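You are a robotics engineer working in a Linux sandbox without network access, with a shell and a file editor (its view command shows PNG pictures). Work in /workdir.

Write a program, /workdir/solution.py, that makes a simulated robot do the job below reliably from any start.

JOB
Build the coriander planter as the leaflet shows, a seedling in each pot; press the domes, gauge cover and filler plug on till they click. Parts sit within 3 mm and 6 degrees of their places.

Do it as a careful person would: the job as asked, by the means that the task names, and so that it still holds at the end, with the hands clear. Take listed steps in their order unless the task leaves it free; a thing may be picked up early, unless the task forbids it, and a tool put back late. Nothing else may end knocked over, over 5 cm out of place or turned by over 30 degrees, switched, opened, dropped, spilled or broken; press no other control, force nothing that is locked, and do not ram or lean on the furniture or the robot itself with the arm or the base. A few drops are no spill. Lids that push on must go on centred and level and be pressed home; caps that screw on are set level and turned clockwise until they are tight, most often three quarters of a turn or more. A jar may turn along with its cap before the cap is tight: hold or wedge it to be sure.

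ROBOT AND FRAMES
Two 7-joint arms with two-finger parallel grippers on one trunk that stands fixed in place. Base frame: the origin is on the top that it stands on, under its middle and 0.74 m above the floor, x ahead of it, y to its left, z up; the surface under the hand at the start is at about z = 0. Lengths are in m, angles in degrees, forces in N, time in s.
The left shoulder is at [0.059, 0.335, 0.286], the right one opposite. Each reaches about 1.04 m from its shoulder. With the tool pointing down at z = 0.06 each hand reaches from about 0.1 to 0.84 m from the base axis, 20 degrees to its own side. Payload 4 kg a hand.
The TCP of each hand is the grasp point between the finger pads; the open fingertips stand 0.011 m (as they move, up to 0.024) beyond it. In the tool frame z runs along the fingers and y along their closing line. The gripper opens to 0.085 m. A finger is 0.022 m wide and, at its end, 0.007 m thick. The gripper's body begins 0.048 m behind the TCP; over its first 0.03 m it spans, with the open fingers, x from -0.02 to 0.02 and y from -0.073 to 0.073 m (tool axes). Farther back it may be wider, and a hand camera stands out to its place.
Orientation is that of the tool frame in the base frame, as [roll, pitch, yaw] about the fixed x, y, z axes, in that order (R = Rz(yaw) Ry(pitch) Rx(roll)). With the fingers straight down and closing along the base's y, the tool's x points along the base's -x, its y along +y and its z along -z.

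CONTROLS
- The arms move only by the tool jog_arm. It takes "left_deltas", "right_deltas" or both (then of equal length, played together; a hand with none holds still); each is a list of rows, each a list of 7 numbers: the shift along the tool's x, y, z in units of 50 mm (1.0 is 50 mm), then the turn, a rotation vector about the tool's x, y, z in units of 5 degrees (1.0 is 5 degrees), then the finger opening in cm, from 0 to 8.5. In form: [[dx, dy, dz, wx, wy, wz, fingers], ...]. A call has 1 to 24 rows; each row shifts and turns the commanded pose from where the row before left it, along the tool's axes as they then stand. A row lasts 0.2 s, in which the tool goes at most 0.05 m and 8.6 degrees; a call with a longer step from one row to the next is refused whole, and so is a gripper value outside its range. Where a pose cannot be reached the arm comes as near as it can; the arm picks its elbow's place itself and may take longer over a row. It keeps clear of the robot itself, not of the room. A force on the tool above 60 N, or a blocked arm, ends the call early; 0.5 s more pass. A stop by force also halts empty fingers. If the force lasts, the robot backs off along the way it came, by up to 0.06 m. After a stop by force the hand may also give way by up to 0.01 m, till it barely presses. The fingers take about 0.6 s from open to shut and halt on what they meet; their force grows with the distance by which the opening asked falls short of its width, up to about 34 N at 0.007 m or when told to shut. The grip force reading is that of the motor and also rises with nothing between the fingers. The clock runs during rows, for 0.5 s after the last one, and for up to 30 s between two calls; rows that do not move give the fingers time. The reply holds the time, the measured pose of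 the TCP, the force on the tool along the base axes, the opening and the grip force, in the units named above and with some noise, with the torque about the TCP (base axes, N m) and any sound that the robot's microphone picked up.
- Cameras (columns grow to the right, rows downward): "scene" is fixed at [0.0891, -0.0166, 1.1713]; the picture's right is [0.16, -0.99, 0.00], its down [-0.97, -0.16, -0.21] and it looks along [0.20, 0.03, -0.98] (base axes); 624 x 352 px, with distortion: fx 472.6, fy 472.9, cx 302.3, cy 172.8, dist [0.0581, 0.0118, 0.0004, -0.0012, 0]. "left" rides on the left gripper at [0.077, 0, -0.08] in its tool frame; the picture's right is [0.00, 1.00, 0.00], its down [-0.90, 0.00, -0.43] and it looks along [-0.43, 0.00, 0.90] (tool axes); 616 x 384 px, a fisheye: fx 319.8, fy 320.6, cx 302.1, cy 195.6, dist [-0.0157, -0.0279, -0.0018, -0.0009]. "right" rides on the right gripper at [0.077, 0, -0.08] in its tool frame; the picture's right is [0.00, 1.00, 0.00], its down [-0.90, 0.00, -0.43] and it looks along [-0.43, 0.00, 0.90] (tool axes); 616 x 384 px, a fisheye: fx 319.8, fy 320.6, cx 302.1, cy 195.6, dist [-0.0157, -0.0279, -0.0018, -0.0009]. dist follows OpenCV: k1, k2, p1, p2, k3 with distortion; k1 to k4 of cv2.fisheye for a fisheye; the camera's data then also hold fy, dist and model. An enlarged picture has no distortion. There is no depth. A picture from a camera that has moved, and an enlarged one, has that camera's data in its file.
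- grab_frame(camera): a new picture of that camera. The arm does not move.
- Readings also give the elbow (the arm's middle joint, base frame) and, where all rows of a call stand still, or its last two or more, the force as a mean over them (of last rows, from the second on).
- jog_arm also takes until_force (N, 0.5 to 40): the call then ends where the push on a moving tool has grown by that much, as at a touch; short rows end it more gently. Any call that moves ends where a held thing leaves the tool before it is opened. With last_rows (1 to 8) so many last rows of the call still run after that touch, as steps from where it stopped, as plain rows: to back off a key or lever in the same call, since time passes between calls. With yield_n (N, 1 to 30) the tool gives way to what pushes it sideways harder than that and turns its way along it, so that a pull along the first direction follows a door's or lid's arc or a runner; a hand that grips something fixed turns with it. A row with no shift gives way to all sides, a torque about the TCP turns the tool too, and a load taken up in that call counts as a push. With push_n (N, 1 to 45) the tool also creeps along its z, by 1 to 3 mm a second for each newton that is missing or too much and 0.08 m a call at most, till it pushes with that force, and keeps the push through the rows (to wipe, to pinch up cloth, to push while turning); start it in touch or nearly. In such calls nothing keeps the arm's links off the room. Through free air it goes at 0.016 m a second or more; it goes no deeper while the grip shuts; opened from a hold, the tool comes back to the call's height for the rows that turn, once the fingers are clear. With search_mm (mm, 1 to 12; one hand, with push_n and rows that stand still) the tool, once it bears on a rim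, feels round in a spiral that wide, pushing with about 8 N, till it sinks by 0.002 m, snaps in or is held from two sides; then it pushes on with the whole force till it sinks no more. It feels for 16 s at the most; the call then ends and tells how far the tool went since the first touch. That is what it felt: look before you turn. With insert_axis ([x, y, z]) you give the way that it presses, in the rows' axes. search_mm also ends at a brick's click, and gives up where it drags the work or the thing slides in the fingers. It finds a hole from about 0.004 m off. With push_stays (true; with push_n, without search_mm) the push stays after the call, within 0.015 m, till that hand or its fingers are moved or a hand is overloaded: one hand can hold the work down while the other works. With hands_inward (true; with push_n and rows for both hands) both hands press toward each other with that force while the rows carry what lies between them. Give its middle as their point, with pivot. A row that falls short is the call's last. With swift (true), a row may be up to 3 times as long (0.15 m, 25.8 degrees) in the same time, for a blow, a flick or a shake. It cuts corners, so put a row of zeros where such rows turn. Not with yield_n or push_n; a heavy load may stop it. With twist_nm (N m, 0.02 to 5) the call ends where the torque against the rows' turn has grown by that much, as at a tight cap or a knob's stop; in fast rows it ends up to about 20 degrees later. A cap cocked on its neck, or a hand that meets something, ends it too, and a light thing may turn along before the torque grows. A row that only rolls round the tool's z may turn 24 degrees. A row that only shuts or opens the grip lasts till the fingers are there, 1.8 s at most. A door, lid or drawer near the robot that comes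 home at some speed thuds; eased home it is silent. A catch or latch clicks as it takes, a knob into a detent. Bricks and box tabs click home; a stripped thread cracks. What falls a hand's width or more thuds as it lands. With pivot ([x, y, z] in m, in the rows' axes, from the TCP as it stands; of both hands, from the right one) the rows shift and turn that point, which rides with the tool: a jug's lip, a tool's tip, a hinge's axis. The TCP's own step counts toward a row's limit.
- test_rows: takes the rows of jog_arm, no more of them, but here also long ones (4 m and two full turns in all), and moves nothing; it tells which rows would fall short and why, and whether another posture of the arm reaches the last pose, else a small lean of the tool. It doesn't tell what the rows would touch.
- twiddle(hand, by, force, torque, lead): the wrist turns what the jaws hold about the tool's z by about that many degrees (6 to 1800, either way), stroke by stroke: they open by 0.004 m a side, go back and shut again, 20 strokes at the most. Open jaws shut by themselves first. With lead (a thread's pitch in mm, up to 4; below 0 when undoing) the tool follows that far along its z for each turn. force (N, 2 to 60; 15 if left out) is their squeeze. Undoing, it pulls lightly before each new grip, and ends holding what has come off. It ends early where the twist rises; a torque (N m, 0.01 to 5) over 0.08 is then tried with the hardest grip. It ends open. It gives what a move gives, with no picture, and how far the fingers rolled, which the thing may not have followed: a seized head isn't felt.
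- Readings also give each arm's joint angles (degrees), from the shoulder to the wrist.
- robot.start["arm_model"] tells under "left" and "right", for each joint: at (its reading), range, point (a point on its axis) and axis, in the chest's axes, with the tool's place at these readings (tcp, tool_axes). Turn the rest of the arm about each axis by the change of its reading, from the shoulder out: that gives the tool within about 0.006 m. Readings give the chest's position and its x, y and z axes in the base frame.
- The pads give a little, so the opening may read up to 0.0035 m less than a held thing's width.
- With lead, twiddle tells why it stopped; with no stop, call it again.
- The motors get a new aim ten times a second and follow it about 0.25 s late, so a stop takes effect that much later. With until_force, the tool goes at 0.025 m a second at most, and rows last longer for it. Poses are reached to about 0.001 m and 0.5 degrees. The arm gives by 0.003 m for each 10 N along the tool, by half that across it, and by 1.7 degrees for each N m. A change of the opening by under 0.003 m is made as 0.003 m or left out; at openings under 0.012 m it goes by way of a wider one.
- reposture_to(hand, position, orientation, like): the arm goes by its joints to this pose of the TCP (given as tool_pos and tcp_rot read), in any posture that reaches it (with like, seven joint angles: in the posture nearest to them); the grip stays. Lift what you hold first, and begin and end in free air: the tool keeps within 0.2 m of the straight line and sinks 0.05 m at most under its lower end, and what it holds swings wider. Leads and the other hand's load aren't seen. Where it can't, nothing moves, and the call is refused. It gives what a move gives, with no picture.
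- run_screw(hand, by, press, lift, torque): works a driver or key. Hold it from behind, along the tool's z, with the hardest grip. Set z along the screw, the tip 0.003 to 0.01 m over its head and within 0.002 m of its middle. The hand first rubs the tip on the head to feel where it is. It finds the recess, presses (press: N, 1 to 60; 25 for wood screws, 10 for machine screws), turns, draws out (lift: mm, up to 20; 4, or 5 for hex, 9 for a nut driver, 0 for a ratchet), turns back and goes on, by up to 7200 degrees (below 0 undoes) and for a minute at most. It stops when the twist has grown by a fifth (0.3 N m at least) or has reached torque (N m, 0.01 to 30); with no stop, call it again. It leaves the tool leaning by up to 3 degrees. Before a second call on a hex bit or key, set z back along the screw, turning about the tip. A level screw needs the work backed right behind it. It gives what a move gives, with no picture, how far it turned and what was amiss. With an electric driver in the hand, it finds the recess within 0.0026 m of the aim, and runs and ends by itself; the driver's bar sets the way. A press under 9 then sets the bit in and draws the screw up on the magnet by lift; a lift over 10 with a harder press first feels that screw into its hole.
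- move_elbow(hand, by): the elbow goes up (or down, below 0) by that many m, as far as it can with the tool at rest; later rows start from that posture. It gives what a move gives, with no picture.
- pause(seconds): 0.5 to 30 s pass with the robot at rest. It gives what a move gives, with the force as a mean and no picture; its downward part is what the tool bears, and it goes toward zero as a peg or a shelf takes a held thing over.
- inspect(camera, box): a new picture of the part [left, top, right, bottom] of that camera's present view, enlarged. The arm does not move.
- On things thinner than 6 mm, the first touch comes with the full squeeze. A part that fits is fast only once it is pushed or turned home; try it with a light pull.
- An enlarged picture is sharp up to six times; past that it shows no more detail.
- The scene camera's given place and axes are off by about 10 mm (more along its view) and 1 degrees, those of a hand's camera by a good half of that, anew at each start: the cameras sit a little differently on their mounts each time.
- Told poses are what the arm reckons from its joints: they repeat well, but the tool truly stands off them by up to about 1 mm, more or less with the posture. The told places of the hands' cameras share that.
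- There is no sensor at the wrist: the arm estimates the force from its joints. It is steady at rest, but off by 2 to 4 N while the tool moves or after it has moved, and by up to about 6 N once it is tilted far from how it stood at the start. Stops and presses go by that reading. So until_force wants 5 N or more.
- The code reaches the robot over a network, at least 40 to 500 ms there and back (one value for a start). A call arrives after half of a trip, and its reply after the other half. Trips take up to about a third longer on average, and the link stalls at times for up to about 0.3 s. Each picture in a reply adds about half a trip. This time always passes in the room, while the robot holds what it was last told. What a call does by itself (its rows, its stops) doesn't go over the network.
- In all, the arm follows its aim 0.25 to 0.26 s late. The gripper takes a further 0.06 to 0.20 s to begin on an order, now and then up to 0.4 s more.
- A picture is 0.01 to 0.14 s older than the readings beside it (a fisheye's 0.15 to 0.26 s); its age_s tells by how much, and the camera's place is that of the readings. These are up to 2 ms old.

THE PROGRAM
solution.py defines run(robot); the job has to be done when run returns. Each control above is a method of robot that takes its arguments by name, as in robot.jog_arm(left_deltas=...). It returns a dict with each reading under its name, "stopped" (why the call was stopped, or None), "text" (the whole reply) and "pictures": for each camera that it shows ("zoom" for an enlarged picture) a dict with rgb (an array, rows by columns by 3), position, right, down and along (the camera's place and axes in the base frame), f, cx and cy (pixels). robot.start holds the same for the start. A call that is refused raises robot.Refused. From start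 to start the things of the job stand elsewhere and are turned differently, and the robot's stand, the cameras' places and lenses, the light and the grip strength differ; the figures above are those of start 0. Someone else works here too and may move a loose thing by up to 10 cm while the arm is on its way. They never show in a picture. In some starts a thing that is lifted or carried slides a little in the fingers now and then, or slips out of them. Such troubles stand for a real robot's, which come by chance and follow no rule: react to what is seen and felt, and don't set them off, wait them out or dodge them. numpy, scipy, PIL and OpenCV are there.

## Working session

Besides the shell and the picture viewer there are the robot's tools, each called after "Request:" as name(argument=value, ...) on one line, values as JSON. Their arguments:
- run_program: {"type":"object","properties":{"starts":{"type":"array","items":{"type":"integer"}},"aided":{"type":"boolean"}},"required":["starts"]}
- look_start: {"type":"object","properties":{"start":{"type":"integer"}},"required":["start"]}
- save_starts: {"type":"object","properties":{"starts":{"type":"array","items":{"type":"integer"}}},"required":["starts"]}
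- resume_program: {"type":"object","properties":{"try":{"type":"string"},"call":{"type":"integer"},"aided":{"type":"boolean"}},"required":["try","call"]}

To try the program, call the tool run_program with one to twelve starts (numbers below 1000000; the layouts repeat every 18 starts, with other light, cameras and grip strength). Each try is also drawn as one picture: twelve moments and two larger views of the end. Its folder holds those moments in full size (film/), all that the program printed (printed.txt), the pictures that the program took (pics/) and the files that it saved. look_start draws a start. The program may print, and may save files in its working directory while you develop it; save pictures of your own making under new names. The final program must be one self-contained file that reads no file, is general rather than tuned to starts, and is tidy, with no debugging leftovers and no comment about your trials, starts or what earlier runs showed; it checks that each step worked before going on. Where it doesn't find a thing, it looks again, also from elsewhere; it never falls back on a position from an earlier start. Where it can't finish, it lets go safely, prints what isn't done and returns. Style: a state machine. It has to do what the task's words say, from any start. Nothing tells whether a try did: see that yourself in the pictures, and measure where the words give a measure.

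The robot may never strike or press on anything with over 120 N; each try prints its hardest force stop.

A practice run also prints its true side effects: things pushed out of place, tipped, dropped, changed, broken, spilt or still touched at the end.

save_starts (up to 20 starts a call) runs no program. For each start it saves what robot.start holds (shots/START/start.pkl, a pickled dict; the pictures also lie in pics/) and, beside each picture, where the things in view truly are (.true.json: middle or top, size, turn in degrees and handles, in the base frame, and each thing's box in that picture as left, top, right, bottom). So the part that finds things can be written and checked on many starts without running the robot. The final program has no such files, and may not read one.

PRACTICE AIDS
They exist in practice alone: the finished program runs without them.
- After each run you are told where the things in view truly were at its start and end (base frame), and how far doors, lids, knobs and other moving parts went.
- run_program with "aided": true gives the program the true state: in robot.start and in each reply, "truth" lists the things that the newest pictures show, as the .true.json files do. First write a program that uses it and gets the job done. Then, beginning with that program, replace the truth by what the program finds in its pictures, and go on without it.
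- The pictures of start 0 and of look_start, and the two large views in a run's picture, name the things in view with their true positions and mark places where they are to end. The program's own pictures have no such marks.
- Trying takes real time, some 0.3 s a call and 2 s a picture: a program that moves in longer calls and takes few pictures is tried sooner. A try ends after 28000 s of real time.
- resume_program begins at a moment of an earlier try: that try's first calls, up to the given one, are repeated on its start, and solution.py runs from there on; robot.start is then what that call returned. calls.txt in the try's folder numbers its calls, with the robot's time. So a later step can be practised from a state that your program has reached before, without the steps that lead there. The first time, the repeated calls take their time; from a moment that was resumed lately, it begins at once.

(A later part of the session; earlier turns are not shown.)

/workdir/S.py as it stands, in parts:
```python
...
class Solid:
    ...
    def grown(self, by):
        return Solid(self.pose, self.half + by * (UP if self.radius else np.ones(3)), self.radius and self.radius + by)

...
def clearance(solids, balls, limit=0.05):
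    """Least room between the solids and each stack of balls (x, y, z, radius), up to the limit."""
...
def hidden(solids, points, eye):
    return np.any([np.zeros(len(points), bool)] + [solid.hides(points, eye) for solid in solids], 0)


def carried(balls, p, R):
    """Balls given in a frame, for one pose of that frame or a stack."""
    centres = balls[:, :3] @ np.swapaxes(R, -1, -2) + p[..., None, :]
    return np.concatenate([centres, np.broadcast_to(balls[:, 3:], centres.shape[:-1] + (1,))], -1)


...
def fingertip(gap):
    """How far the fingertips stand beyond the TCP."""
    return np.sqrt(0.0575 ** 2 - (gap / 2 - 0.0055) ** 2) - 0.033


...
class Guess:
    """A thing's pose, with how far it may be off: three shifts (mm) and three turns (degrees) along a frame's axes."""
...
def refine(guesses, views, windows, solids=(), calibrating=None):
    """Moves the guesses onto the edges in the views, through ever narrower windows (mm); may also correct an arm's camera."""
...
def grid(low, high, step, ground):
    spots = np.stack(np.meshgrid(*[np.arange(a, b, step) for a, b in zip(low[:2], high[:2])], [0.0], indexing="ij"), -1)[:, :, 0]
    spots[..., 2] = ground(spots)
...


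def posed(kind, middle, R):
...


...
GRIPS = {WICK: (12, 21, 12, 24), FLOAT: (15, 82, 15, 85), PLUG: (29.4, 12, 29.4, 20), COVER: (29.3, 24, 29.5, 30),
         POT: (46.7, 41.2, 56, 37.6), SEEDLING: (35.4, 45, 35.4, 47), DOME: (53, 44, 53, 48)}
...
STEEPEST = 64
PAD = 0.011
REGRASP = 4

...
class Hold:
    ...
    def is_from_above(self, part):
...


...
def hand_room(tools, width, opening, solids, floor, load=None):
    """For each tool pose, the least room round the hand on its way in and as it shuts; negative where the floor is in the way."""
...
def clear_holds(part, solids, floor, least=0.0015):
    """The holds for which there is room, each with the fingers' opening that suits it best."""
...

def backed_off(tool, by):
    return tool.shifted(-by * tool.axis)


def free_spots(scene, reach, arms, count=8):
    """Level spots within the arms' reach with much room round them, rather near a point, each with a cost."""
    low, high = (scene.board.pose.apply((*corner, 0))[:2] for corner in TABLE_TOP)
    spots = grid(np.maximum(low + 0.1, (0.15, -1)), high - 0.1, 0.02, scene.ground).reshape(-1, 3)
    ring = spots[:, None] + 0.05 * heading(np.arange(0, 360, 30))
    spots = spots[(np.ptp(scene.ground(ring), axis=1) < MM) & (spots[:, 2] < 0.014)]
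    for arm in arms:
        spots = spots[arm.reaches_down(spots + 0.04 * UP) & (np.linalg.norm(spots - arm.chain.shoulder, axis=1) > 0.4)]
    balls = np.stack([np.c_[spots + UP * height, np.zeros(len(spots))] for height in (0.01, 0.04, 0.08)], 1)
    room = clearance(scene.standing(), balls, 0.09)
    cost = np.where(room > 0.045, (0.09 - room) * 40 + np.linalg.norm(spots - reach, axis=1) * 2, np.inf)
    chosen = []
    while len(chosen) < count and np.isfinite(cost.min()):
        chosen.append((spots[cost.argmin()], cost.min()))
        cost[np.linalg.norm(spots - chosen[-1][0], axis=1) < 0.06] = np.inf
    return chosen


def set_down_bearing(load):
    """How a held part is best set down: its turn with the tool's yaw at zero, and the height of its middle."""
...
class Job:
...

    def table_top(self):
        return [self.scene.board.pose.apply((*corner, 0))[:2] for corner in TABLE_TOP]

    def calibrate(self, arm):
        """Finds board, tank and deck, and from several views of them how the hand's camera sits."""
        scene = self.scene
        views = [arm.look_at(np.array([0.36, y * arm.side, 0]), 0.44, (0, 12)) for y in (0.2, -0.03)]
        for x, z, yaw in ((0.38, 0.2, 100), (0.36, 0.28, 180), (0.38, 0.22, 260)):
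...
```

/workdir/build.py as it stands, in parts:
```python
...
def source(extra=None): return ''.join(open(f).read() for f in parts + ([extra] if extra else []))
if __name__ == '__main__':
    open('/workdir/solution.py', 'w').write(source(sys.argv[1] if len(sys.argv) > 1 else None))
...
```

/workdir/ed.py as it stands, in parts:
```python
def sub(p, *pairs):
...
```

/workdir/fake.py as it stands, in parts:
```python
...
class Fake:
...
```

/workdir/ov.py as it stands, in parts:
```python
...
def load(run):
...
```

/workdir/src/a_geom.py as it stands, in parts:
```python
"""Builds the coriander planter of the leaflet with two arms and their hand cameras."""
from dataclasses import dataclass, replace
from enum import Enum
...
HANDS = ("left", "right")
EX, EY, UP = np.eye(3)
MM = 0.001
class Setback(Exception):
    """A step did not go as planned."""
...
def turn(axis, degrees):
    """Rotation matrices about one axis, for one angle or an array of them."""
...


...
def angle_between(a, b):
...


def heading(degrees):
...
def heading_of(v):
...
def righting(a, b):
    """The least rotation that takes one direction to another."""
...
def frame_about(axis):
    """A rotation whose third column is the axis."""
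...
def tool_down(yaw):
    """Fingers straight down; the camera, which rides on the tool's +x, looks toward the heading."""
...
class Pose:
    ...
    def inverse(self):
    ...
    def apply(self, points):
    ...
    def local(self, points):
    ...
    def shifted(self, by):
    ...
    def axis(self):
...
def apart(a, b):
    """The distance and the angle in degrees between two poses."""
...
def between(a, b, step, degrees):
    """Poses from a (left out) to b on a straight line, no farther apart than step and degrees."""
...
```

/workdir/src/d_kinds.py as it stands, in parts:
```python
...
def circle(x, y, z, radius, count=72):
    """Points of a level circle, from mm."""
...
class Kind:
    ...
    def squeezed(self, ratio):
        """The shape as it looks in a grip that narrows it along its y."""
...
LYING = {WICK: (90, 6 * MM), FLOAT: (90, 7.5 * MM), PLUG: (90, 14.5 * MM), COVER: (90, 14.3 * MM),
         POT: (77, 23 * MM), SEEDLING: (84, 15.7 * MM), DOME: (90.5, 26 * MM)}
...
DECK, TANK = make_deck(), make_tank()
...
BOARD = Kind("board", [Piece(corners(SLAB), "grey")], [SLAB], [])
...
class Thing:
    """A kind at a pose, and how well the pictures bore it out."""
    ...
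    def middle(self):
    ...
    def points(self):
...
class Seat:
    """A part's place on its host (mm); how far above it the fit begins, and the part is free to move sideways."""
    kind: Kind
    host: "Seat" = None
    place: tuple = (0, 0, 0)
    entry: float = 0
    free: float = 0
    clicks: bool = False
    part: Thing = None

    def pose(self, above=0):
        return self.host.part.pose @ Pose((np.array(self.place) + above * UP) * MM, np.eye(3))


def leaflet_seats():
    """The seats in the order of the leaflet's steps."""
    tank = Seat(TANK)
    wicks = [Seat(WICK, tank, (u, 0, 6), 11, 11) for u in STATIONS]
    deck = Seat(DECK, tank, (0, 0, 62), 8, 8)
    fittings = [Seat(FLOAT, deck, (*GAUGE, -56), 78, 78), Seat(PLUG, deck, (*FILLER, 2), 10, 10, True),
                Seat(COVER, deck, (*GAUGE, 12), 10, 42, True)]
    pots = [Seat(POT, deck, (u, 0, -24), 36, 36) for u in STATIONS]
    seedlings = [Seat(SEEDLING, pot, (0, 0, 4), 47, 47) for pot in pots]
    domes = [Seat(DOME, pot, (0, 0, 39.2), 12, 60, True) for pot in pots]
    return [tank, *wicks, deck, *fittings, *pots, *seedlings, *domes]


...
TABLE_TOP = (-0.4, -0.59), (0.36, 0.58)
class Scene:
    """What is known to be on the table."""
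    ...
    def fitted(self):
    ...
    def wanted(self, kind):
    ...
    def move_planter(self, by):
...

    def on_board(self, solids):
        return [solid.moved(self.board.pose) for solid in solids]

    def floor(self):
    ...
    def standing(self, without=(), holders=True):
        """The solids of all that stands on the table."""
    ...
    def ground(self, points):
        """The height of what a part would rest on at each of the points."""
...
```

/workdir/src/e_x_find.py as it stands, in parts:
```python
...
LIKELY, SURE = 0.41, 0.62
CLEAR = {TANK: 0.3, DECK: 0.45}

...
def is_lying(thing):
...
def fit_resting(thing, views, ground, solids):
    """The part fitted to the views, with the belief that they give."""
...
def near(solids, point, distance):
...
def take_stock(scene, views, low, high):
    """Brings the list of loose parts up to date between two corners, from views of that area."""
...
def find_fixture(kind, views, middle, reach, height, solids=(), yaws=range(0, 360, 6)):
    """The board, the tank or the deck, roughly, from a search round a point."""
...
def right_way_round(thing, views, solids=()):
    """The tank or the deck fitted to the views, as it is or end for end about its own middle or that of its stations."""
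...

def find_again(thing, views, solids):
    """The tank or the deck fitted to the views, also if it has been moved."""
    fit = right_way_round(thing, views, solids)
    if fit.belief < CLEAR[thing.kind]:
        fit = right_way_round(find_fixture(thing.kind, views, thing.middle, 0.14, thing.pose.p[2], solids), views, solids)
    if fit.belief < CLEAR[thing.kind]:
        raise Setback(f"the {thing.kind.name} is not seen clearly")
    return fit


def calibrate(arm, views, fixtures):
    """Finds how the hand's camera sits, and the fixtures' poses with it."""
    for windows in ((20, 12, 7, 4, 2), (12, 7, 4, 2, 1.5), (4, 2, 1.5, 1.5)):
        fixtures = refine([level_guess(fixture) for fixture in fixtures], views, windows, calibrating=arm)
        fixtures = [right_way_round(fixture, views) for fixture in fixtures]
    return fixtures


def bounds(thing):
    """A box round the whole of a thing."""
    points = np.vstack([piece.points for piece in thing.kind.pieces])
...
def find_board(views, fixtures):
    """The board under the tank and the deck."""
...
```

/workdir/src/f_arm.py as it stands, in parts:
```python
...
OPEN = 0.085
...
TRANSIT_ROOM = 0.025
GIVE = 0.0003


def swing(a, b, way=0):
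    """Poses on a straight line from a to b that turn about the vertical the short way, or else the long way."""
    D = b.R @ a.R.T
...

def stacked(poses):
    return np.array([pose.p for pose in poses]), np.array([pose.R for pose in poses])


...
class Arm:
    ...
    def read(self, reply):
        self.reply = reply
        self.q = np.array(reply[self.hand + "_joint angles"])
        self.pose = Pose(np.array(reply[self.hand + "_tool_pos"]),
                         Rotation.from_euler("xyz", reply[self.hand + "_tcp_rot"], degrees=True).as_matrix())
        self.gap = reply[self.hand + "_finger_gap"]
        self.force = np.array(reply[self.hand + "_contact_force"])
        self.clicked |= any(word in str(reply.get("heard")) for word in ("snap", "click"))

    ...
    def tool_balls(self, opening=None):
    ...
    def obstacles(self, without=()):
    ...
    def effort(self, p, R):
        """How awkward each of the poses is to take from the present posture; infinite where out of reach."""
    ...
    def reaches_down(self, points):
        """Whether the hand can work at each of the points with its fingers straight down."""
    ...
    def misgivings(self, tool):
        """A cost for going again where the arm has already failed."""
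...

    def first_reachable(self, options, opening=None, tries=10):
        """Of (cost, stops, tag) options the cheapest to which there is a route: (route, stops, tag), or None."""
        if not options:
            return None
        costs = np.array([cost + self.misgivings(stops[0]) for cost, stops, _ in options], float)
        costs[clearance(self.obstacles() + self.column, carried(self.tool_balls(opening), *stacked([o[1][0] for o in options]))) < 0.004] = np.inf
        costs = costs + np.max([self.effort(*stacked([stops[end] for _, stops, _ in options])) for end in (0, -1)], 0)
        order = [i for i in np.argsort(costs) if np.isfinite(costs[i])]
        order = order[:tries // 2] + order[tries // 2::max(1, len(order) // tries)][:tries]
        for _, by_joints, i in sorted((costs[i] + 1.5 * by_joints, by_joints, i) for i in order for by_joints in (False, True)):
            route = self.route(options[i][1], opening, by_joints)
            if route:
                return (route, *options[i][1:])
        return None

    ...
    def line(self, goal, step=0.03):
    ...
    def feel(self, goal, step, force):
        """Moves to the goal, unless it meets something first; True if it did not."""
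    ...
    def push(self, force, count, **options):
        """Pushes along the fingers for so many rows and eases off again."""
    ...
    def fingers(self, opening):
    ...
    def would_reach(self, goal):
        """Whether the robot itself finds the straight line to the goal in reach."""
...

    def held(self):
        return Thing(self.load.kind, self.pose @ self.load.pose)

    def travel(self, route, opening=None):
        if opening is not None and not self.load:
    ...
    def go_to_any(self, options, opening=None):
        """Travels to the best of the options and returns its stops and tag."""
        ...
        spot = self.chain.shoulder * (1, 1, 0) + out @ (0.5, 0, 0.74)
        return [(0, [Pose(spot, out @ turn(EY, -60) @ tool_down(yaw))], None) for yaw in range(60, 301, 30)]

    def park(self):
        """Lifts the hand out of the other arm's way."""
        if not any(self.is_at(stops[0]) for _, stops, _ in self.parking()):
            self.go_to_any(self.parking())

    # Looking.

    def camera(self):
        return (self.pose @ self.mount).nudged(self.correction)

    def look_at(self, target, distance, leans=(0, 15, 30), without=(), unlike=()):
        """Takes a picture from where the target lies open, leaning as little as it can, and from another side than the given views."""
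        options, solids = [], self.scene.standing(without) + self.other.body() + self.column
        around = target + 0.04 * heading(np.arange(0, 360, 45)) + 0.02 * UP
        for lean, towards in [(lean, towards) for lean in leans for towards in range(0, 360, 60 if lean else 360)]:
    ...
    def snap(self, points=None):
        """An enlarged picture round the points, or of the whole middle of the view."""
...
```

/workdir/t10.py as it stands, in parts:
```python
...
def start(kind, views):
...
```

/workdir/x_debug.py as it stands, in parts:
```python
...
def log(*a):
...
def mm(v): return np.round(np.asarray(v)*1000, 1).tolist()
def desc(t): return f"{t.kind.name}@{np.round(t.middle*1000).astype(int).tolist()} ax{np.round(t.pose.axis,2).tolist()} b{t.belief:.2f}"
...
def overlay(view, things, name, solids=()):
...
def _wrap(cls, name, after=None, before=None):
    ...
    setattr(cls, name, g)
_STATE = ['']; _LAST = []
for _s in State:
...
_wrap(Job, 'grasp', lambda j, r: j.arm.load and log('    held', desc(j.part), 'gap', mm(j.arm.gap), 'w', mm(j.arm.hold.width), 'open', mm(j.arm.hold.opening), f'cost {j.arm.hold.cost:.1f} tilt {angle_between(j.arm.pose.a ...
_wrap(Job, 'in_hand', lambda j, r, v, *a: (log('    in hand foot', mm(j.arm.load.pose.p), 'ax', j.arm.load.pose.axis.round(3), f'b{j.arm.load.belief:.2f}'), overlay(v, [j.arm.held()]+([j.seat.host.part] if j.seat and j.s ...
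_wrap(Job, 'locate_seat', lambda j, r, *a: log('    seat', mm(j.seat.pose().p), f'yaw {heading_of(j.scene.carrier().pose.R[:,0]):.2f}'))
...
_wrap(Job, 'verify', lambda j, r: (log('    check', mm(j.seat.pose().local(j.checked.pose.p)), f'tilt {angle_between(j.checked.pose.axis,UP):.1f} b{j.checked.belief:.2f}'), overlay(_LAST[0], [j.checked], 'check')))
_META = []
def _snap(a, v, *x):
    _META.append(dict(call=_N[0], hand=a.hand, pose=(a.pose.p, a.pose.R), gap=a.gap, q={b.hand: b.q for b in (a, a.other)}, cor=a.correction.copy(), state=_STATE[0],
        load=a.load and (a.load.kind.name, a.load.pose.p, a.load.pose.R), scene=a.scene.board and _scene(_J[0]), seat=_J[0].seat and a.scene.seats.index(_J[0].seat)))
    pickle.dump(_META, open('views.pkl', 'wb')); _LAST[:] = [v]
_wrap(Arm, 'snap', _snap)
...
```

```bash
cd /workdir && cat > src/h_job.py <<'EOF'


# ---------------------------------------------------------------- the job

State = Enum("State", "SURVEY CHOOSE SEARCH APPROACH GRASP RESET CARRY INSERT PRESS VERIFY RECOVER REVIEW DONE")

HOVER = 0.07
MOST_SETBACKS, MOST_TRIES, MOST_SWEEPS = 40, 16, 3
SURVEY_SPOTS = ((0.12, 0.40), (-0.11, 0.42), (-0.16, 0.14), (0.10, 0.14))


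class Job:
    """The state machine: each state is a method that returns the next state."""

    def __init__(self, robot):
        self.scene = Scene()
        self.arms = [Arm(robot, hand, self.scene) for hand in HANDS]
        self.arms[0].other, self.arms[1].other = self.arms[::-1]
        self.arm, self.seat, self.part, self.views = self.arms[0], None, None, []
        self.taken, self.last_seen, self.sweep = None, {}, []
        self.setbacks, self.sweeps, self.misses, self.tries = 0, 0, 0, dict.fromkeys(self.scene.seats, 0)

    def run(self):
        state = State.SURVEY
        while state is not State.DONE:
            try:
                state = getattr(self, state.name.lower())()
            except Setback as setback:
                self.setbacks += 1
                print(f"{state.name.lower()}: {setback}")
                state = State.RECOVER if self.setbacks < MOST_SETBACKS else State.DONE
        self.finish()

    def use(self, arm):
        self.arm = arm.other
        arm.other.park()
        self.arm = arm

    # Getting to know the table.

    def survey(self):
        views = []
        for arm in self.arms:
            self.use(arm)
            self.calibrate(arm)
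            for x, y in SURVEY_SPOTS:
                views.append(arm.look_at(self.scene.board.pose.apply((x, y * arm.side, 0)), 0.44, (0, 12, 24)))
        take_stock(self.scene, views, *self.scene.table_top())
        self.seat = self.next_seat()
        return State.CHOOSE

    def calibrate(self, arm):
        """Finds board, tank and deck, and from several views of them how the hand's camera sits."""
        scene, aside = self.scene, 0.03 * self.setbacks * heading(130 * self.setbacks)
        views = [arm.look_at(np.array([0.36, y * arm.side, 0]) + aside, 0.44, (0, 12)) for y in (0.2, -0.03)]
        for x, z, yaw in ((0.38, 0.2, 100), (0.36, 0.28, 180), (0.38, 0.22, 260)):
            arm.go_to_any([(0, [Pose(np.array([x, -0.04, z]) + aside, tool_down(yaw - 40 * arm.side))], None)], OPEN)
            views.append(arm.snap())
        if scene.board is None:
            tank, deck = calibrate(arm, views, [find_fixture(kind, views, np.array([0.36, 0]), 0.25, 0.012) for kind in (TANK, DECK)])
            scene.board, scene.seats[0].part, scene.loose = find_board(views, [tank, deck]), tank, [deck]
        else:
            calibrate(arm, views, [find_again(thing, views, [], 0.5) for thing in (scene.seats[0].part, scene.loose[0])])

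    def look(self, point, distance, sides, without):
        """Looks at a point from one side or two."""
        self.views = []
        for leans in ((15, 30), (0, 15, 30))[-sides:]:
            self.views.append(self.arm.look_at(point, distance, leans, without, self.views))

    def look_round(self, point, sides=2):
        """Takes stock of what lies round a point."""
        point = point * (1, 1, 0) + UP * (self.scene.ground(point[None])[0] + 0.01)
        self.look(point, 0.3, sides, [part for part in self.scene.loose if np.linalg.norm(part.middle - point) < 0.05])
        low, high = self.scene.table_top()
        take_stock(self.scene, self.views, np.maximum(point[:2] - 0.14, low), np.minimum(point[:2] + 0.14, high))

    def search(self):
        """Looks over the table spot by spot, beginning where such a part was last seen."""
        if not self.sweep:
            self.sweeps += 1
            if self.sweeps > MOST_SWEEPS:
                return State.DONE
            low, high = self.scene.table_top()
            spots = grid(low + 0.04 * (self.sweeps + 1), high - 0.03, 0.18, lambda spots: 0).reshape(-1, 3)
            hint = self.last_seen.get(self.seat.kind, self.scene.board.middle)
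            self.sweep = [hint] + sorted(spots, key=lambda spot: np.linalg.norm(spot - hint) + 0.6 * (spot[1] * hint[1] < 0))
        spot = self.sweep.pop(0)
        self.use(self.arms[int(spot[1] < 0)])
        self.look_round(spot, min(self.sweeps, 2))
        return State.CHOOSE

    # Picking a part.

    def choose(self):
        """Picks the part for the next seat; but first one that has strayed onto the planter, or else one that is in its way."""
        scene, seat = self.scene, self.next_seat()
        if seat is None:
            return State.REVIEW
        if seat is not self.seat:
            self.seat, self.sweep, self.sweeps = seat, [], 0
        parts = [part for part in scene.loose if part.kind is seat.kind]
        if not parts:
            return State.SEARCH
        self.tries[seat] += 1
        if self.tries[seat] > MOST_TRIES:
            return State.DONE
        strays = [part for part in scene.loose if near([bounds(scene.carrier())], part.middle, 0.03) and scene.is_over_planter(part.middle)]
        neighbours = [other for other in scene.loose if other not in parts and any(near(other.solids(), part.middle, 0.09) for part in parts)]
        best = self.easiest(strays) or self.easiest(parts) or self.easiest([other for other in neighbours if other.kind.round])
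        if best is None:
            self.use(self.arms[int(parts[0].middle[1] < 0)])
            self.look_round(parts[0].middle)
            raise Setback(f"no {seat.kind.name} can be taken")
        arm, self.part = best
        self.use(arm)
        return State.APPROACH

    def next_seat(self):
        return next((seat for seat in self.scene.seats if seat.part is None), None)

    def options(self, arm, part):
        """The arm's ways to take the part, as (cost, stops, hold)."""
        options, serves = [], self.serves(arm)
        columns = [solid.grown(0.012) for solid in arm.column + arm.other.column]
        for hold in clear_holds(part, self.scene.standing([part]) + columns, self.scene.floor()):
            cost = hold.cost + REGRASP * (hold.is_from_above(part) and not serves)
            options.append((cost, [backed_off(hold.tool, HOVER), hold.tool], hold))
        return options

    def serves(self, arm):
        """Whether the arm reaches the present seat."""
        kind = self.seat.kind
        height = GRIPS[kind][1] + 20 if kind.round else 35
        return arm.reaches_down(self.seat.pose(height).p)[0]

    def easiest(self, parts):
        """The arm and the part that go best together, or None."""
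        choices = []
        for part in parts:
            for arm in self.arms:
                options = self.options(arm, part)
                if options:
                    costs = arm.costs(options, OPEN, self.scene.solids())
                    across = max(0, -arm.side * part.middle[1]) * 5
                    choices.append((costs.min() + across + 0.3 * (arm is not self.arm) + 10 * max(0, SURE - part.belief), arm, part))
        choices = [choice for choice in choices if np.isfinite(choice[0])]
        return min(choices, key=lambda choice: choice[0])[1:] if choices else None

    def approach(self):
        """Looks at the part from nearby, as it may have been moved."""
        kind, expected = self.part.kind, self.part.middle
        self.last_seen[kind] = expected
        if kind is DECK:
            self.look(expected, 0.38, 2, [self.part])
            self.part.pose = find_again(self.part, self.views, self.scene.standing([self.part])).pose
            return State.GRASP
        self.look_round(expected)
        found = [part for part in self.scene.loose if part.kind is kind and np.linalg.norm(part.middle - expected) < 0.025]
        if not found:
            return State.CHOOSE
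        self.part = found[0]
        return State.GRASP

    def grasp(self):
        arm, part, scene = self.arm, self.part, self.scene
        best = arm.first_reachable(self.options(arm, part), OPEN)
        if best is None:
            arm.shunned += [stops[0] for _, stops, _ in self.options(arm, part)[::3]]
            raise Setback(f"the {arm.hand} arm finds no way to the {part.kind.name}")
        route, stops, hold = best
        arm.shunned.append(stops[0])
        arm.travel(route, OPEN)
        hold = self.aim(hold)
        arm.opening = hold.opening
        arm.line(backed_off(hold.tool, HOVER - 0.015))
        if not arm.would_reach(hold.tool):
            raise Setback(f"the {part.kind.name} is out of reach this way")
        if not arm.feel(hold.tool, 0.005, 9) or apart(arm.pose, hold.tool)[0] > 0.003:
            raise Setback(f"the hand met something on its way to the {part.kind.name}")
        arm.fingers(0)
        if not -0.003 - 0.08 * hold.width < arm.gap - hold.width < 0.004:
            scene.mirages.append(part)
            raise Setback(f"the fingers missed the {part.kind.name}")
        scene.loose.remove(part)
        arm.shunned.pop()
        self.taken = part.kind
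        arm.take(part, hold)
        arm.line(arm.pose.shifted(0.05 * UP), 0.012)
        ready = part.kind is self.seat.kind and hold.is_from_above(part) and self.serves(arm)
        return State.CARRY if ready else State.RESET

    def aim(self, planned):
        """The hold nearest to the planned one, after a last look at the part."""
        part, scene = self.part, self.scene
        view, solids = self.arm.snap(part.points()), scene.solids([part])
        fit = fit_resting(part, self.views + [view], scene.ground, solids)
        share, amount = support(fit, [view], solids)
        if fit.belief < LIKELY - 0.1 or (share < 0.2 and amount > 0.3):
            scene.mirages.append(part)
            self.look_round(part.middle)
            raise Setback(f"the {part.kind.name} is not where it was seen")
        part.pose = fit.pose
        holds = [(cost + apart(hold.tool, planned.tool)[1] / 5, hold) for cost, _, hold in self.options(self.arm, part)
                 if apart(hold.tool, planned.tool)[1] < 25]
        if not holds:
            raise Setback(f"there is no room to take the {part.kind.name} this way")
        return min(holds, key=lambda one: one[0])[1]

    # Bringing it somewhere.

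    def placings(self, goals, hover):
        """Options for putting the held part at any of the (cost, pose) goals with room to let go."""
        arm = self.arm
        tools = [goal @ arm.load.pose.inverse() for _, goal in goals]
        rooms = hand_room(tools, arm.hold.width, arm.hold.width + 0.008, self.scene.standing() + arm.column, self.scene.floor())
        return [(cost + max(0, 0.012 - room) * 120, [tool.shifted(hover * UP), tool, backed_off(tool, HOVER)], goal)
                for (cost, goal), tool, room in zip(goals, tools, rooms) if room > 0.0005]

    def reset(self):
        """Stands the part on a free spot, or lays it there, so that it can be taken again in a better way."""
        arm, scene, kind = self.arm, self.scene, self.arm.load.kind
        _, goal = arm.go_to_any(self.placings(self.free_places(), 0.05))
        arm.measure_load(arm.snap(arm.held().points()))
        arm.feel(arm.tool_for(goal.shifted(0.008 * UP)), 0.005, 7)
        arm.feel(arm.tool_for(goal.shifted(-0.004 * UP)), MM, 5)
        if arm.held().pose.p[2] > goal.p[2] + 0.009:
            arm.shunned.append(arm.tool_for(goal.shifted(0.05 * UP)))
            self.lift_clear()
            self.look_round(goal.p)
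            raise Setback(f"the spot for the {kind.name} is not free")
        scene.loose.append(Thing(kind, goal, 1.0))
        self.taken = None
        arm.let_go(HOVER)
        return State.CHOOSE

    def free_places(self):
        """Poses in which to set the held part down, each with a cost."""
        arm, scene, kind = self.arm, self.scene, self.arm.load.kind
        if kind is DECK:
            return [(0, self.part.pose)]
        R, height = set_down_bearing(arm.load)
        spots = free_spots(scene, (arm.pose.p + scene.carrier().pose.p) / 2, [arm] if self.serves(arm) else self.arms)
        goals = [(cost, posed(kind, spot + height * UP, turn(UP, yaw) @ R).pose) for spot, cost in spots for yaw in range(0, 360, 20)]
        if goals and is_lying(Thing(kind, goals[0][1])):
            tools = [Pose(goal.p, turn(UP, heading_of(goal.axis)) @ turn(EY, 45) @ tool_down(yaw)) for _, goal in goals for yaw in (0, 180)]
            efforts = arm.effort(*stacked(tools)).reshape(-1, 2).min(1)
            goals = [(cost + effort, goal) for (cost, goal), effort in zip(goals, efforts)]
        return goals

    def carry(self):
        """Brings the part over its seat."""
        arm, seat, scene = self.arm, self.seat, self.scene
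        goals = []
        for yaw in range(0, 360, 15) if seat.kind.round else [0]:
            goal = seat.pose(seat.release) @ Pose(np.zeros(3), turn(UP, yaw))
            eye = (goal.shifted(seat.entry * MM * UP) @ arm.load.pose.inverse() @ arm.mount).p
            ring = seat.pose(seat.entry + 2).apply(circle(0, 0, 0, 20, 12))
            goals.append((2 * hidden(scene.standing(), ring, eye).mean(), goal))
        arm.go_to_any(self.placings(goals, (seat.free + 30) * MM))
        if self.locate_seat(arm.snap()) < 0.2:
            carrier = scene.carrier()
            self.look(carrier.middle, 0.38, 2, scene.fitted())
            found = find_again(carrier, self.views, scene.standing(scene.fitted()), 0.7)
            moved = apart(found.pose, carrier.pose)[0] > 0.002
            scene.move_planter(found.pose @ carrier.pose.inverse())
            if moved:
                return State.CARRY
            arm.go_to_any(self.placings(goals, (seat.free + 30) * MM))
        arm.measure_load(arm.snap(arm.held().points()))
        if not arm.feel(arm.tool_for(seat.pose(seat.free + 12)), 0.005, 8):
            self.lift_clear()
            self.look_round(seat.pose().p)
            raise Setback(f"something is in the way of the {seat.kind.name}")
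        self.misses = 0
        return State.INSERT

    def locate_seat(self, view):
        """Corrects the planter's pose, and that of the pot that takes the part, from a view; returns the belief in it."""
        scene, host = self.scene, self.seat.host.part
        carrier, held = scene.carrier(), self.arm.held().solids()
        solids = scene.standing([carrier, scene.seats[0].part]) + held
        fit, = refine([Guess(carrier, carrier.pose, (3, 3, 0.3, 0.1, 0.1, 0.7))], [view], (5, 3, 1.5, 1), solids)
        belief = support(fit, [view], solids)[0]
        if belief > 0.2:
            scene.move_planter(fit.pose @ carrier.pose.inverse())
        if host.kind.round:
            solids = scene.standing([host]) + held
            host.pose = refine([Guess(host, host.pose, (1, 1, 0.5, 0.3, 0.3, 0))], [view], (2, 1.2, 0.8), solids)[0].pose
        return belief

    def height(self):
        """How far the held part is above its seat, in mm."""
        return self.seat.pose().local(self.arm.held().pose.p)[2] / MM

    def insert(self):
        """Lines the part up by sight and lowers it by feel."""
        arm, seat = self.arm, self.seat
        arm.clicked = False
        if abs(self.height() - seat.entry - 10) > 3:
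            arm.feel(arm.tool_for(seat.pose(seat.entry + 10)), 0.005, 7)
        view = arm.snap()
        self.locate_seat(view)
        arm.measure_load(view, self.scene.standing())
        arm.feel(arm.tool_for(seat.pose(seat.entry + 3)), 0.003, 7)
        arm.feel(arm.tool_for(seat.pose(seat.release or -2)), 0.0015 if seat.entry < 20 else 0.003, 6)
        if self.height() > seat.entry - 1.5 and self.misses:
            arm.push(12, 5, search_mm=4)
        if self.height() > seat.entry - 1.5:
            return self.try_again("does not go in")
        if seat.clicks:
            return State.PRESS
        if self.height() > seat.release + 2:
            arm.push(10, 6)
        if self.height() > seat.release + 5:
            return self.try_again("sticks")
        return self.release()

    def press(self):
        for force in (28, 40):
            self.arm.push(force, 12)
            if self.arm.clicked:
                return self.release()
        return self.try_again("does not click")

    def try_again(self, trouble):
        self.misses += 1
        if self.misses > 2:
            raise Setback(f"the {self.seat.kind.name} {trouble}")
        self.arm.line(self.arm.pose.shifted(UP * max(self.seat.entry + 10 - self.height(), 4) * MM), 0.005)
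        return State.INSERT

    def release(self):
        self.seat.part = Thing(self.seat.kind, self.seat.pose())
        self.arm.let_go(HOVER)
        return State.VERIFY

    # Checking, and putting things right.

    def is_home(self, seat, views):
        part = seat.part
        solids = self.scene.standing([part] + [seat.host.part] * (part.kind is DECK))
        fit, = refine([Guess(part, part.pose, (2, 2, 2, 2, 2, 0 if part.kind.round else 1))], views, (4, 2, 1.2), solids)
        fit.belief = support(fit, views, solids)[0]
        off = np.abs(seat.pose().local(fit.pose.p)) / MM
        return fit.belief > 0.33 and (off < (3.5, 3.5, 3)).all() and angle_between(fit.pose.axis, UP) < 6

    def verify(self):
        seat, scene = self.seat, self.scene
        if not (self.is_home(seat, [self.arm.snap()]) or self.arm.clicked):
            self.look(seat.part.middle, 0.24, 2, [seat.part])
            if not self.is_home(seat, self.views):
                self.part.pose, seat.part = seat.part.pose, None
                raise Setback(f"the {seat.kind.name} is not home")
        self.taken = None
        if not scene.wanted(seat.kind):
            scene.loose = [other for other in scene.loose if other.kind is not seat.kind]
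        return State.CHOOSE

    def lift_clear(self):
        arm = self.arm
        arm.jog(between(arm.pose, arm.pose.shifted(UP * np.clip(0.27 - arm.pose.p[2], 0.001, 0.09)), 0.015, 5))

    def recover(self):
        """Frees the hand, and looks for a part that has got away."""
        arm, scene = self.arm, self.scene
        if arm.load:
            self.lift_clear()
            return State.RESET
        if arm.pose.p[2] < 0.25:
            arm.fingers(min(OPEN, arm.gap + 0.012))
            arm.jog(between(arm.pose, backed_off(arm.pose, 0.05), 0.015, 5))
        if self.seat is None and not scene.seats[1].part:
            return State.SURVEY
        if self.taken and self.seat.part is None:
            kind, self.taken, self.sweep = self.taken, None, []
            self.last_seen[kind] = arm.pose.p
            if kind is DECK:
                scene.loose.append(Thing(DECK, Pose(np.append(arm.pose.p[:2], self.part.pose.p[2]), self.part.pose.R), 1.0))
            else:
                self.look_round(arm.pose.p)
        return State.VERIFY if self.taken else State.CHOOSE

    def review(self):
        """A last look at the whole planter."""
        self.look(self.scene.carrier().middle + 0.04 * UP, 0.34, 2, self.scene.fitted())
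        for seat in self.scene.seats:
            if seat.clicks and not self.is_home(seat, self.views):
                print(f"A {seat.kind.name} clicked home but is not seen clearly now.")
        return State.DONE

    def finish(self):
        """Sets down what is still held, lifts both hands clear and tells what is not done."""
        for arm in self.arms:
            with suppress(Setback):
                if arm.load:
                    arm.feel(arm.pose.shifted(-UP * arm.pose.p[2]), 0.005, 6)
                    arm.let_go(HOVER)
            with suppress(Setback):
                arm.park()
        left = [seat.kind.name for seat in self.scene.seats if seat.part is None]
        print("Not fitted: " + ", ".join(left) if left else "The planter is built.")


def run(robot):
    Job(robot).run()
EOF
python3 - <<'EOF'
from ed import sub
sub('src/a_geom.py',("from dataclasses import","from contextlib import suppress\nfrom dataclasses import"))
sub('src/d_kinds.py',
("""    \"\"\"A part's place on its host (mm); how far above it the fit begins, and the part is free to move sideways.\"\"\"""",
 """    \"\"\"A part's place on its host (mm); how far above it the fit begins, the part is free to move sideways, and it is let go.\"\"\""""),
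("    clicks: bool = False\n","    clicks: bool = False\n    release: float = 0\n"),
("(0, 0, 4), 47, 47)","(0, 0, 4), 47, 47, release=3.5)"),
("""    def on_board(self, solids):""","""    def table_top(self):
        return [self.board.pose.apply((*corner, 0))[:2] for corner in TABLE_TOP]

    def is_over_planter(self, point):
        return (np.abs(self.carrier().pose.local(point)[:2]) < (0.17, 0.055)).all()

    def on_board(self, solids):"""),
)
sub('src/g_grasp.py',("    low, high = (scene.board.pose.apply((*corner, 0))[:2] for corner in TABLE_TOP)\n","    low, high = scene.table_top()\n"),
("""def backed_off(tool, by):
    return tool.shifted(-by * tool.axis)


""",""),
("PAD = 0.011\n",""))
sub('src/e_x_find.py',
("def find_again(thing, views, solids):\n    \"\"\"The tank or the deck fitted to the views, also if it has been moved.\"\"\"","def find_again(thing, views, solids, strictness=1.0):\n    \"\"\"The tank or the deck fitted to the views, also if it has been moved.\"\"\""),
("""    if fit.belief < CLEAR[thing.kind]:
        fit = right_way_round(find_fixture(thing.kind, views, thing.middle, 0.14, thing.pose.p[2], solids), views, solids)
    if fit.belief < CLEAR[thing.kind]:
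""","""    if fit.belief < CLEAR[thing.kind] * strictness:
        fit = right_way_round(find_fixture(thing.kind, views, thing.middle, 0.14, thing.pose.p[2], solids), views, solids)
    if fit.belief < CLEAR[thing.kind] * strictness:
"""),
("""        fixtures = [right_way_round(fixture, views) for fixture in fixtures]
    return fixtures
""","""        fixtures = [right_way_round(fixture, views) for fixture in fixtures]
    if any(fixture.belief < CLEAR[fixture.kind] for fixture in fixtures):
        arm.correction = np.zeros(6)
        raise Setback("the tank and the deck are not seen clearly")
    return fixtures
"""),
("CLEAR = {TANK: 0.3, DECK: 0.45}","CLEAR = {TANK: 0.3, DECK: 0.5}"))
sub('src/f_arm.py',
("GIVE = 0.0003\n","""GIVE = 0.0003
PAD = 0.011
# Ways in which a part may have slid in the fingers: across them and along them (mm), and round their closing line (degrees).
SLIPS = [(0, 0, 0)] + [(0, z, pitch) for z in (0, 7, -7) for pitch in (0, 12, -12) if z or pitch] + [(7, 0, 0), (-7, 0, 0)]
"""),
("def stacked(poses):","""def backed_off(tool, by):
    return tool.shifted(-by * tool.axis)


def stacked(poses):"""),
("""    def first_reachable(self, options, opening=None, tries=10):
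        \"\"\"Of (cost, stops, tag) options the cheapest to which there is a route: (route, stops, tag), or None.\"\"\"
        if not options:
            return None
        costs = np.array([cost + self.misgivings(stops[0]) for cost, stops, _ in options], float)
        costs[clearance(self.obstacles() + self.column, carried(self.tool_balls(opening), *stacked([o[1][0] for o in options]))) < 0.004] = np.inf
        costs = costs + np.max([self.effort(*stacked([stops[end] for _, stops, _ in options])) for end in (0, -1)], 0)
""","""    def costs(self, options, opening, solids):
        \"\"\"What each of the (cost, stops, tag) options costs in all; infinite where it is out of reach or among the solids.\"\"\"
        stops = list(zip(*[stops for _, stops, _ in options]))
        costs = np.array([cost + self.misgivings(stops[0]) for cost, stops, _ in options], float)
        costs[clearance(solids + self.column, carried(self.tool_balls(opening), *stacked(stops[0]))) < 0.004] = np.inf
        return costs + np.max([self.effort(*stacked(poses)) for poses in stops], 0)

    def first_reachable(self, options, opening=None, tries=10):
        \"\"\"The cheapest option to which there is a route, as (route, stops, tag); or None.\"\"\"
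        if not options:
            return None
        costs = self.costs(options, opening, self.obstacles())
"""),
("""    def held(self):
        return Thing(self.load.kind, self.pose @ self.load.pose)

""",""),
("""    # Looking.
""","""    # Holding a part.

    def take(self, part, hold):
        \"\"\"Notes the part as held; a round one with its y along the fingers' closing line.\"\"\"
        pose = hold.tool.inverse() @ part.pose
        self.hold, self.load = hold, Thing(part.kind, Pose(pose.p, frame_about(pose.axis)) if part.kind.round else pose)

    def held(self):
        return Thing(self.load.kind, self.pose @ self.load.pose)

    def tool_for(self, goal):
        \"\"\"The tool pose, nearest to the present one, that puts the held part at the goal.\"\"\"
        held = self.held().pose
        return Pose(goal.p, righting(held.axis, goal.axis) @ held.R if self.load.kind.round else goal.R) @ self.load.pose.inverse()

    def measure_load(self, view, solids=()):
        \"\"\"Finds where the part sits in the fingers.\"\"\"
        kind = self.load.kind
        shape = kind.squeezed(min(1.0, (self.gap + 0.0007) / self.hold.width)) if kind.round else kind
        pads = self.pose @ Pose(UP * (fingertip(self.gap) - PAD), np.eye(3))
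        guess, fits = Guess(self.held(), pads, (3, 0.7, 2, 0.7, 4, 0.7)), []
        for x, z, pitch in SLIPS:
            slipped = Thing(shape, guess.moved([x * MM, 0, z * MM, 0, np.radians(pitch), 0]))
            fits += refine([replace(guess, thing=slipped)], [view], (5, 3, 2, 1.2, 0.8), solids)
            fits[-1].belief = support(fits[-1], [view], solids)[0]
            if fits[0].belief > SURE:
                break
        fit = max(fits, key=lambda fit: fit.belief + 0.14 * (fit is fits[0]))
        self.load = Thing(kind, self.pose.inverse() @ fit.pose, fit.belief)

    def let_go(self, retreat):
        self.load = None
        self.fingers(min(OPEN, max(self.gap, self.hold.width - 0.002) + 0.011))
        self.line(backed_off(self.pose, retreat), 0.015)

    # Looking.
"""),
)
EOF
python3 - <<'EOF'
import re
s=open('/workdir/x_debug.py').read()
a=s.index("_wrap(Job, 'in_hand'"); b=s.index("_META = []")
s=s[:a]+'''_SUP = []
_support = support
def support(t, views, solids=()):
    r = _support(t, views, solids); _SUP.append((t, r)); del _SUP[:-12]; return r
def _inhand(a, r, v, *x):
    j = _J[0]; n = 1 if a.load.belief > SURE and _SUP[-1][1][0] == a.load.belief else len(SLIPS)
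    log('    in hand foot', mm(a.load.pose.p), 'ax', a.load.pose.axis.round(3), f'b{a.load.belief:.2f}', ' '.join(f'{s[1][0]*100:.0f}' for s in _SUP[-n:]) if n > 1 else '')
    overlay(v, [a.held()]+([j.seat.host.part] if j.seat and j.seat.host.part else []), 'hand')
_wrap(Arm, 'measure_load', _inhand)
_wrap(Job, 'aim', lambda j, r, *a: log('    aim', desc(j.part), f'all {_SUP[-2][1][0]:.2f} close {_SUP[-1][1][0]:.2f}/{_SUP[-1][1][1]:.1f}'))
_wrap(Job, 'locate_seat', lambda j, r, *a: log('    seat', mm(j.seat.pose().p), f'yaw {heading_of(j.scene.carrier().pose.R[:,0]):.2f} b{r:.2f}'))
_wrap(Arm, 'let_go', before=lambda a, *x: log('    let go', mm(a.held().pose.p), 'rel seat', mm(_J[0].seat.pose().local(a.held().pose.p)), 'clicked' if a.clicked else ''))
def _home(j, r, seat, views):
    t, b = _SUP[-1]; log('    check', t.kind.name, mm(seat.pose().local(t.pose.p)), f'tilt {angle_between(t.pose.axis,UP):.1f} b{b[0]:.2f}/{b[1]:.1f}', 'ok' if r else 'BAD')
    overlay(views[0], [t], 'check')
_wrap(Job, 'is_home', _home)
_wrap(Job, 'try_again', before=lambda j, t: log('AGAIN', t, f'{j.height():.1f}'))
'''+s[b:]
a=s.index('#SHORT'); b=s.index('#END')+5
open('/workdir/x_short.txt','w').write(s[a:b])
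s=s[:a]+"MOST_SETBACKS, MOST_SWEEPS = 10, 1\n"+s[b:]
s=s.replace("; _LAST[:] = [v]","").replace("; _LAST = []","")
open('/workdir/x_debug.py','w').write(s)
EOF
cat > plan_test.py <<'EOF'
"""Planning-only test: kinematic robot, perfect vision, scene from a pickle."""
import sys, time, pickle, glob, numpy as np, S, fake
from S import *
KINDS={k.name:k for k in list(LYING)+[DECK]}
class FV:
    def __init__(s,arm): s.blockers=[]; s.camera=arm.camera()
    def frames(s,*a): return True
def test(layout, verbose=False):
    f=f'scenes/{layout}.pkl' if layout.isdigit() else sorted(glob.glob(f'runs/{layout}/scene*.pkl'))[0]
    d=pickle.load(open(f,'rb')); robot=fake.Fake(int(layout) if layout.isdigit() else pickle.load(open(f'runs/{layout}/start.pkl','rb'))); j=Job(robot); log=[]
    S.take_stock=lambda *a:None; Arm.snap=lambda a,*x:FV(a)
    S.fit_resting=lambda t,*a:Thing(t.kind,t.pose,0.9); S.find_again=lambda t,*a:t; S.calibrate=lambda a,v,f:f
    S.refine=lambda gs,*a,**k:[Thing(g.thing.kind,g.thing.pose) for g in gs]; S.support=lambda *a:(0.9,1)
    fixt={BOARD:Thing(BOARD,Pose(*d['board'])),TANK:Thing(TANK,Pose(*d['fitted'][0])),DECK:[Thing(DECK,Pose(p,R)) for n,p,R,b in d['loose'] if n=='deck'][0]}
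    S.find_fixture=lambda kind,*a: fixt[kind]; S.find_board=lambda *a: fixt[BOARD]
    survey=j.survey
    def sv():
        r=survey(); j.scene.loose=[Thing(KINDS[n],Pose(p,R),0.9) for n,p,R,b in d['loose']]; return r
    j.survey=sv
    jog=robot.jog_arm
    def jog2(**kw):
        r=jog(**kw)
        for a in j.arms:
            if robot.gap[a.hand]<0.009:
                P=a.chain.pose(robot.q[a.hand]); w=a.hold.width if a.load else min(holds(j.part),key=lambda h:apart(h.tool,P)[0]*500+apart(h.tool,P)[1]).width
                r[a.hand+'_finger_gap']=w
        r['heard']='click'
        return r
    robot.jog_arm=jog2
    rep=robot.reposture_to
    def rep2(**kw):
        r=rep(**kw)
        for a in j.arms:
            if a.load: r[a.hand+'_finger_gap']=a.hold.width
        return r
    robot.reposture_to=rep2
    g=j.grasp
    def g2():
        r=g()
        if j.arm.load: log.append(f"{j.part.kind.name[:2]}{j.arm.hand[0].upper()}{'' if r is State.CARRY else '~'}{j.arm.hold.cost:.1f}")
        return r
    j.grasp=g2
    def search():
        print('  missing', j.seat.kind.name); j.seat.part=Thing(j.seat.kind,j.seat.pose()); return State.CHOOSE
    j.search=search
    S.MOST_SETBACKS=8
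    t=time.time(); j.run()
    print(f'layout {layout}: robot {robot.t:.0f}s calls {robot.n} rep {robot.nrep} cpu {time.time()-t:.0f}s setbacks {j.setbacks} |',' '.join(log), flush=True)
    return j
if __name__=='__main__':
    for l in sys.argv[1:]: test(l)
EOF
export OMP_NUM_THREADS=1 OPENBLAS_NUM_THREADS=1; python3 build.py x_debug.py; (timeout 560 python3 plan_test.py 014_start18 014_start21 014_start22 > tmp/p1.txt 2>&1 &) ; timeout 560 python3 plan_test.py 014_start19 014_start24 014_start25 > tmp/p2.txt 2>&1; sleep 15; cat tmp/p1.txt tmp/p2.txt
```

```text
carry: the right arm stopped on its way (it fell short)
carry: the right arm stopped on its way (it fell short)
carry: the right arm stopped on its way (it fell short)
carry: the right arm stopped on its way (it fell short)
carry: the right arm stopped on its way (it fell short)
carry: the right arm stopped on its way (it fell short)
carry: the right arm stopped on its way (it fell short)
carry: the right arm stopped on its way (it fell short)
Not fitted: pot, seedling, seedling, seedling, seedling, dome, dome, dome, dome
layout 014_start18: robot 852s calls 361 rep 4 cpu 91s setbacks 8 | wiR0.0 wiR0.2 wiR0.0 wiL0.3 deL1.7 flR0.0 fiL0.0 gaR~8.0 gaR~8.0 gaR~4.5 gaR0.0 poL0.0 poR0.1 poL~4.0 poL0.0 poL~4.0 poR0.0 poR0.0 poR0.0 poR0.0 poR0.0 poR0.0 poR0.0 poR0.0
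carry: the right arm stopped on its way (it fell short)
carry: the right arm stopped on its way (it fell short)
carry: the right arm stopped on its way (it fell short)
carry: the right arm stopped on its way (it fell short)
carry: the right arm stopped on its way (it fell short)
carry: the right arm stopped on its way (it fell short)
carry: the right arm stopped on its way (it fell short)
carry: the right arm stopped on its way (it fell short)
Not fitted: seedling, seedling, seedling, dome, dome, dome, dome
layout 014_start21: robot 835s calls 361 rep 2 cpu 94s setbacks 8 | wiR0.0 wiR0.2 wiR0.3 wiR~4.3 wiR0.0 deR0.0 flR0.0 fiL0.3 gaR~4.2 gaL0.0 poL0.0 poL0.0 poR0.0 poL~4.2 poL0.0 seL0.0 seR0.0 seR0.0 seR0.0 seR0.0 seR0.0 seR0.0 seR0.0 seR0.0
choose: no pot can be taken
choose: no pot can be taken
choose: no pot can be taken
choose: no pot can be taken
choose: no pot can be taken
choose: no pot can be taken
choose: no pot can be taken
choose: no pot can be taken
Not fitted: pot, seedling, seedling, seedling, seedling, dome, dome, dome, dome
layout 014_start22: robot 593s calls 255 rep 2 cpu 62s setbacks 8 | wiR0.2 wiR0.2 wiL0.2 doR~0.0 wiR~5.4 wiR0.1 deR0.0 flR0.0 fiR0.0 gaR~8.0 gaR~4.2 gaR0.0 poL0.0 poL0.0 poL0.0
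grasp: the right arm finds no way to the wick
grasp: the right arm finds no way to the wick
grasp: the right arm finds no way to the wick
grasp: the right arm finds no way to the wick
grasp: the right arm finds no way to the wick
grasp: the right arm finds no way to the wick
grasp: the right arm finds no way to the wick
grasp: the right arm finds no way to the wick
Not fitted: wick, wick, deck, float, filler plug, gauge cover, pot, pot, pot, pot, seedling, seedling, seedling, seedling, dome, dome, dome, dome
layout 014_start19: robot 180s calls 78 rep 0 cpu 66s setbacks 8 | wiR0.7 wiR0.3
grasp: the right arm finds no way to the wick
reset: the right arm finds no clear way
reset: the right arm finds no clear way
reset: the right arm finds no clear way
reset: the right arm finds no clear way
reset: the right arm finds no clear way
reset: the right arm finds no clear way
reset: the right arm finds no clear way
Not fitted: pot, seedling, seedling, seedling, seedling, dome, dome, dome, dome
layout 014_start24: robot 590s calls 249 rep 7 cpu 80s setbacks 8 | wiR1.2 wiL1.2 wiR~4.9 wiR0.0 wiR~5.4 wiR0.0 deR0.0 flR0.0 fiR0.3 gaR~9.0 gaR~4.7 gaR0.0 poL0.0 poL0.0 poL0.0 poR~4.7
carry: the left arm stopped on its way (it fell short)
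carry: the left arm stopped on its way (it fell short)
carry: the left arm stopped on its way (it fell short)
carry: the left arm stopped on its way (it fell short)
carry: the left arm stopped on its way (it fell short)
carry: the left arm stopped on its way (it fell short)
carry: the left arm stopped on its way (it fell short)
carry: the left arm stopped on its way (it fell short)
Not fitted: seedling, seedling, seedling, dome, dome, dome, dome
layout 014_start25: robot 831s calls 365 rep 6 cpu 120s setbacks 8 | wiR0.0 wiR0.3 wiR0.1 wiL0.3 deL2.0 flR0.0 fiR0.1 gaR~8.7 gaR~4.4 gaR0.0 poL0.0 poL0.0 poR0.0 poR~4.3 poR0.0 seL0.0 seL0.0 seL0.0 seL0.0 seL0.0 seL0.0 seL0.0 seL0.0 seL0.0
```

```bash
cd /workdir && cat > t18.py <<'EOF'
import plan_test as P, sys, traceback
from plan_test import *
f=Arm.follow
def ff(a,poses):
    q=a.q.copy(); p0=a.pose
    try: f(a,poses)
    except Setback:
        print('from',p0.p.round(3),q,'to',poses[-1].p.round(3),len(poses),'at',a.pose.p.round(3),a.q,apart(poses[-1],a.pose), np.linalg.det(poses[-1].R), np.linalg.det(a.load.pose.R)); sys.exit()
Arm.follow=ff
test(sys.argv[1])
EOF
export OMP_NUM_THREADS=1 OPENBLAS_NUM_THREADS=1; timeout 300 python3 t18.py 014_start18
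```

```text
from [0.45  0.044 0.125] [ 35.8  42.  -13.8  81.3  10.9  58.1 -27. ] to [ 0.29  -0.056  0.179] 10 at [ 0.29  -0.056  0.179] [ 29.1  18.3 -26.2 113.1  10.3  50.8  -0.5] (np.float64(4.329919835849227e-15), np.float64(3.2380685830209477)) 0.9968102591326851 1.0000000000000004
```

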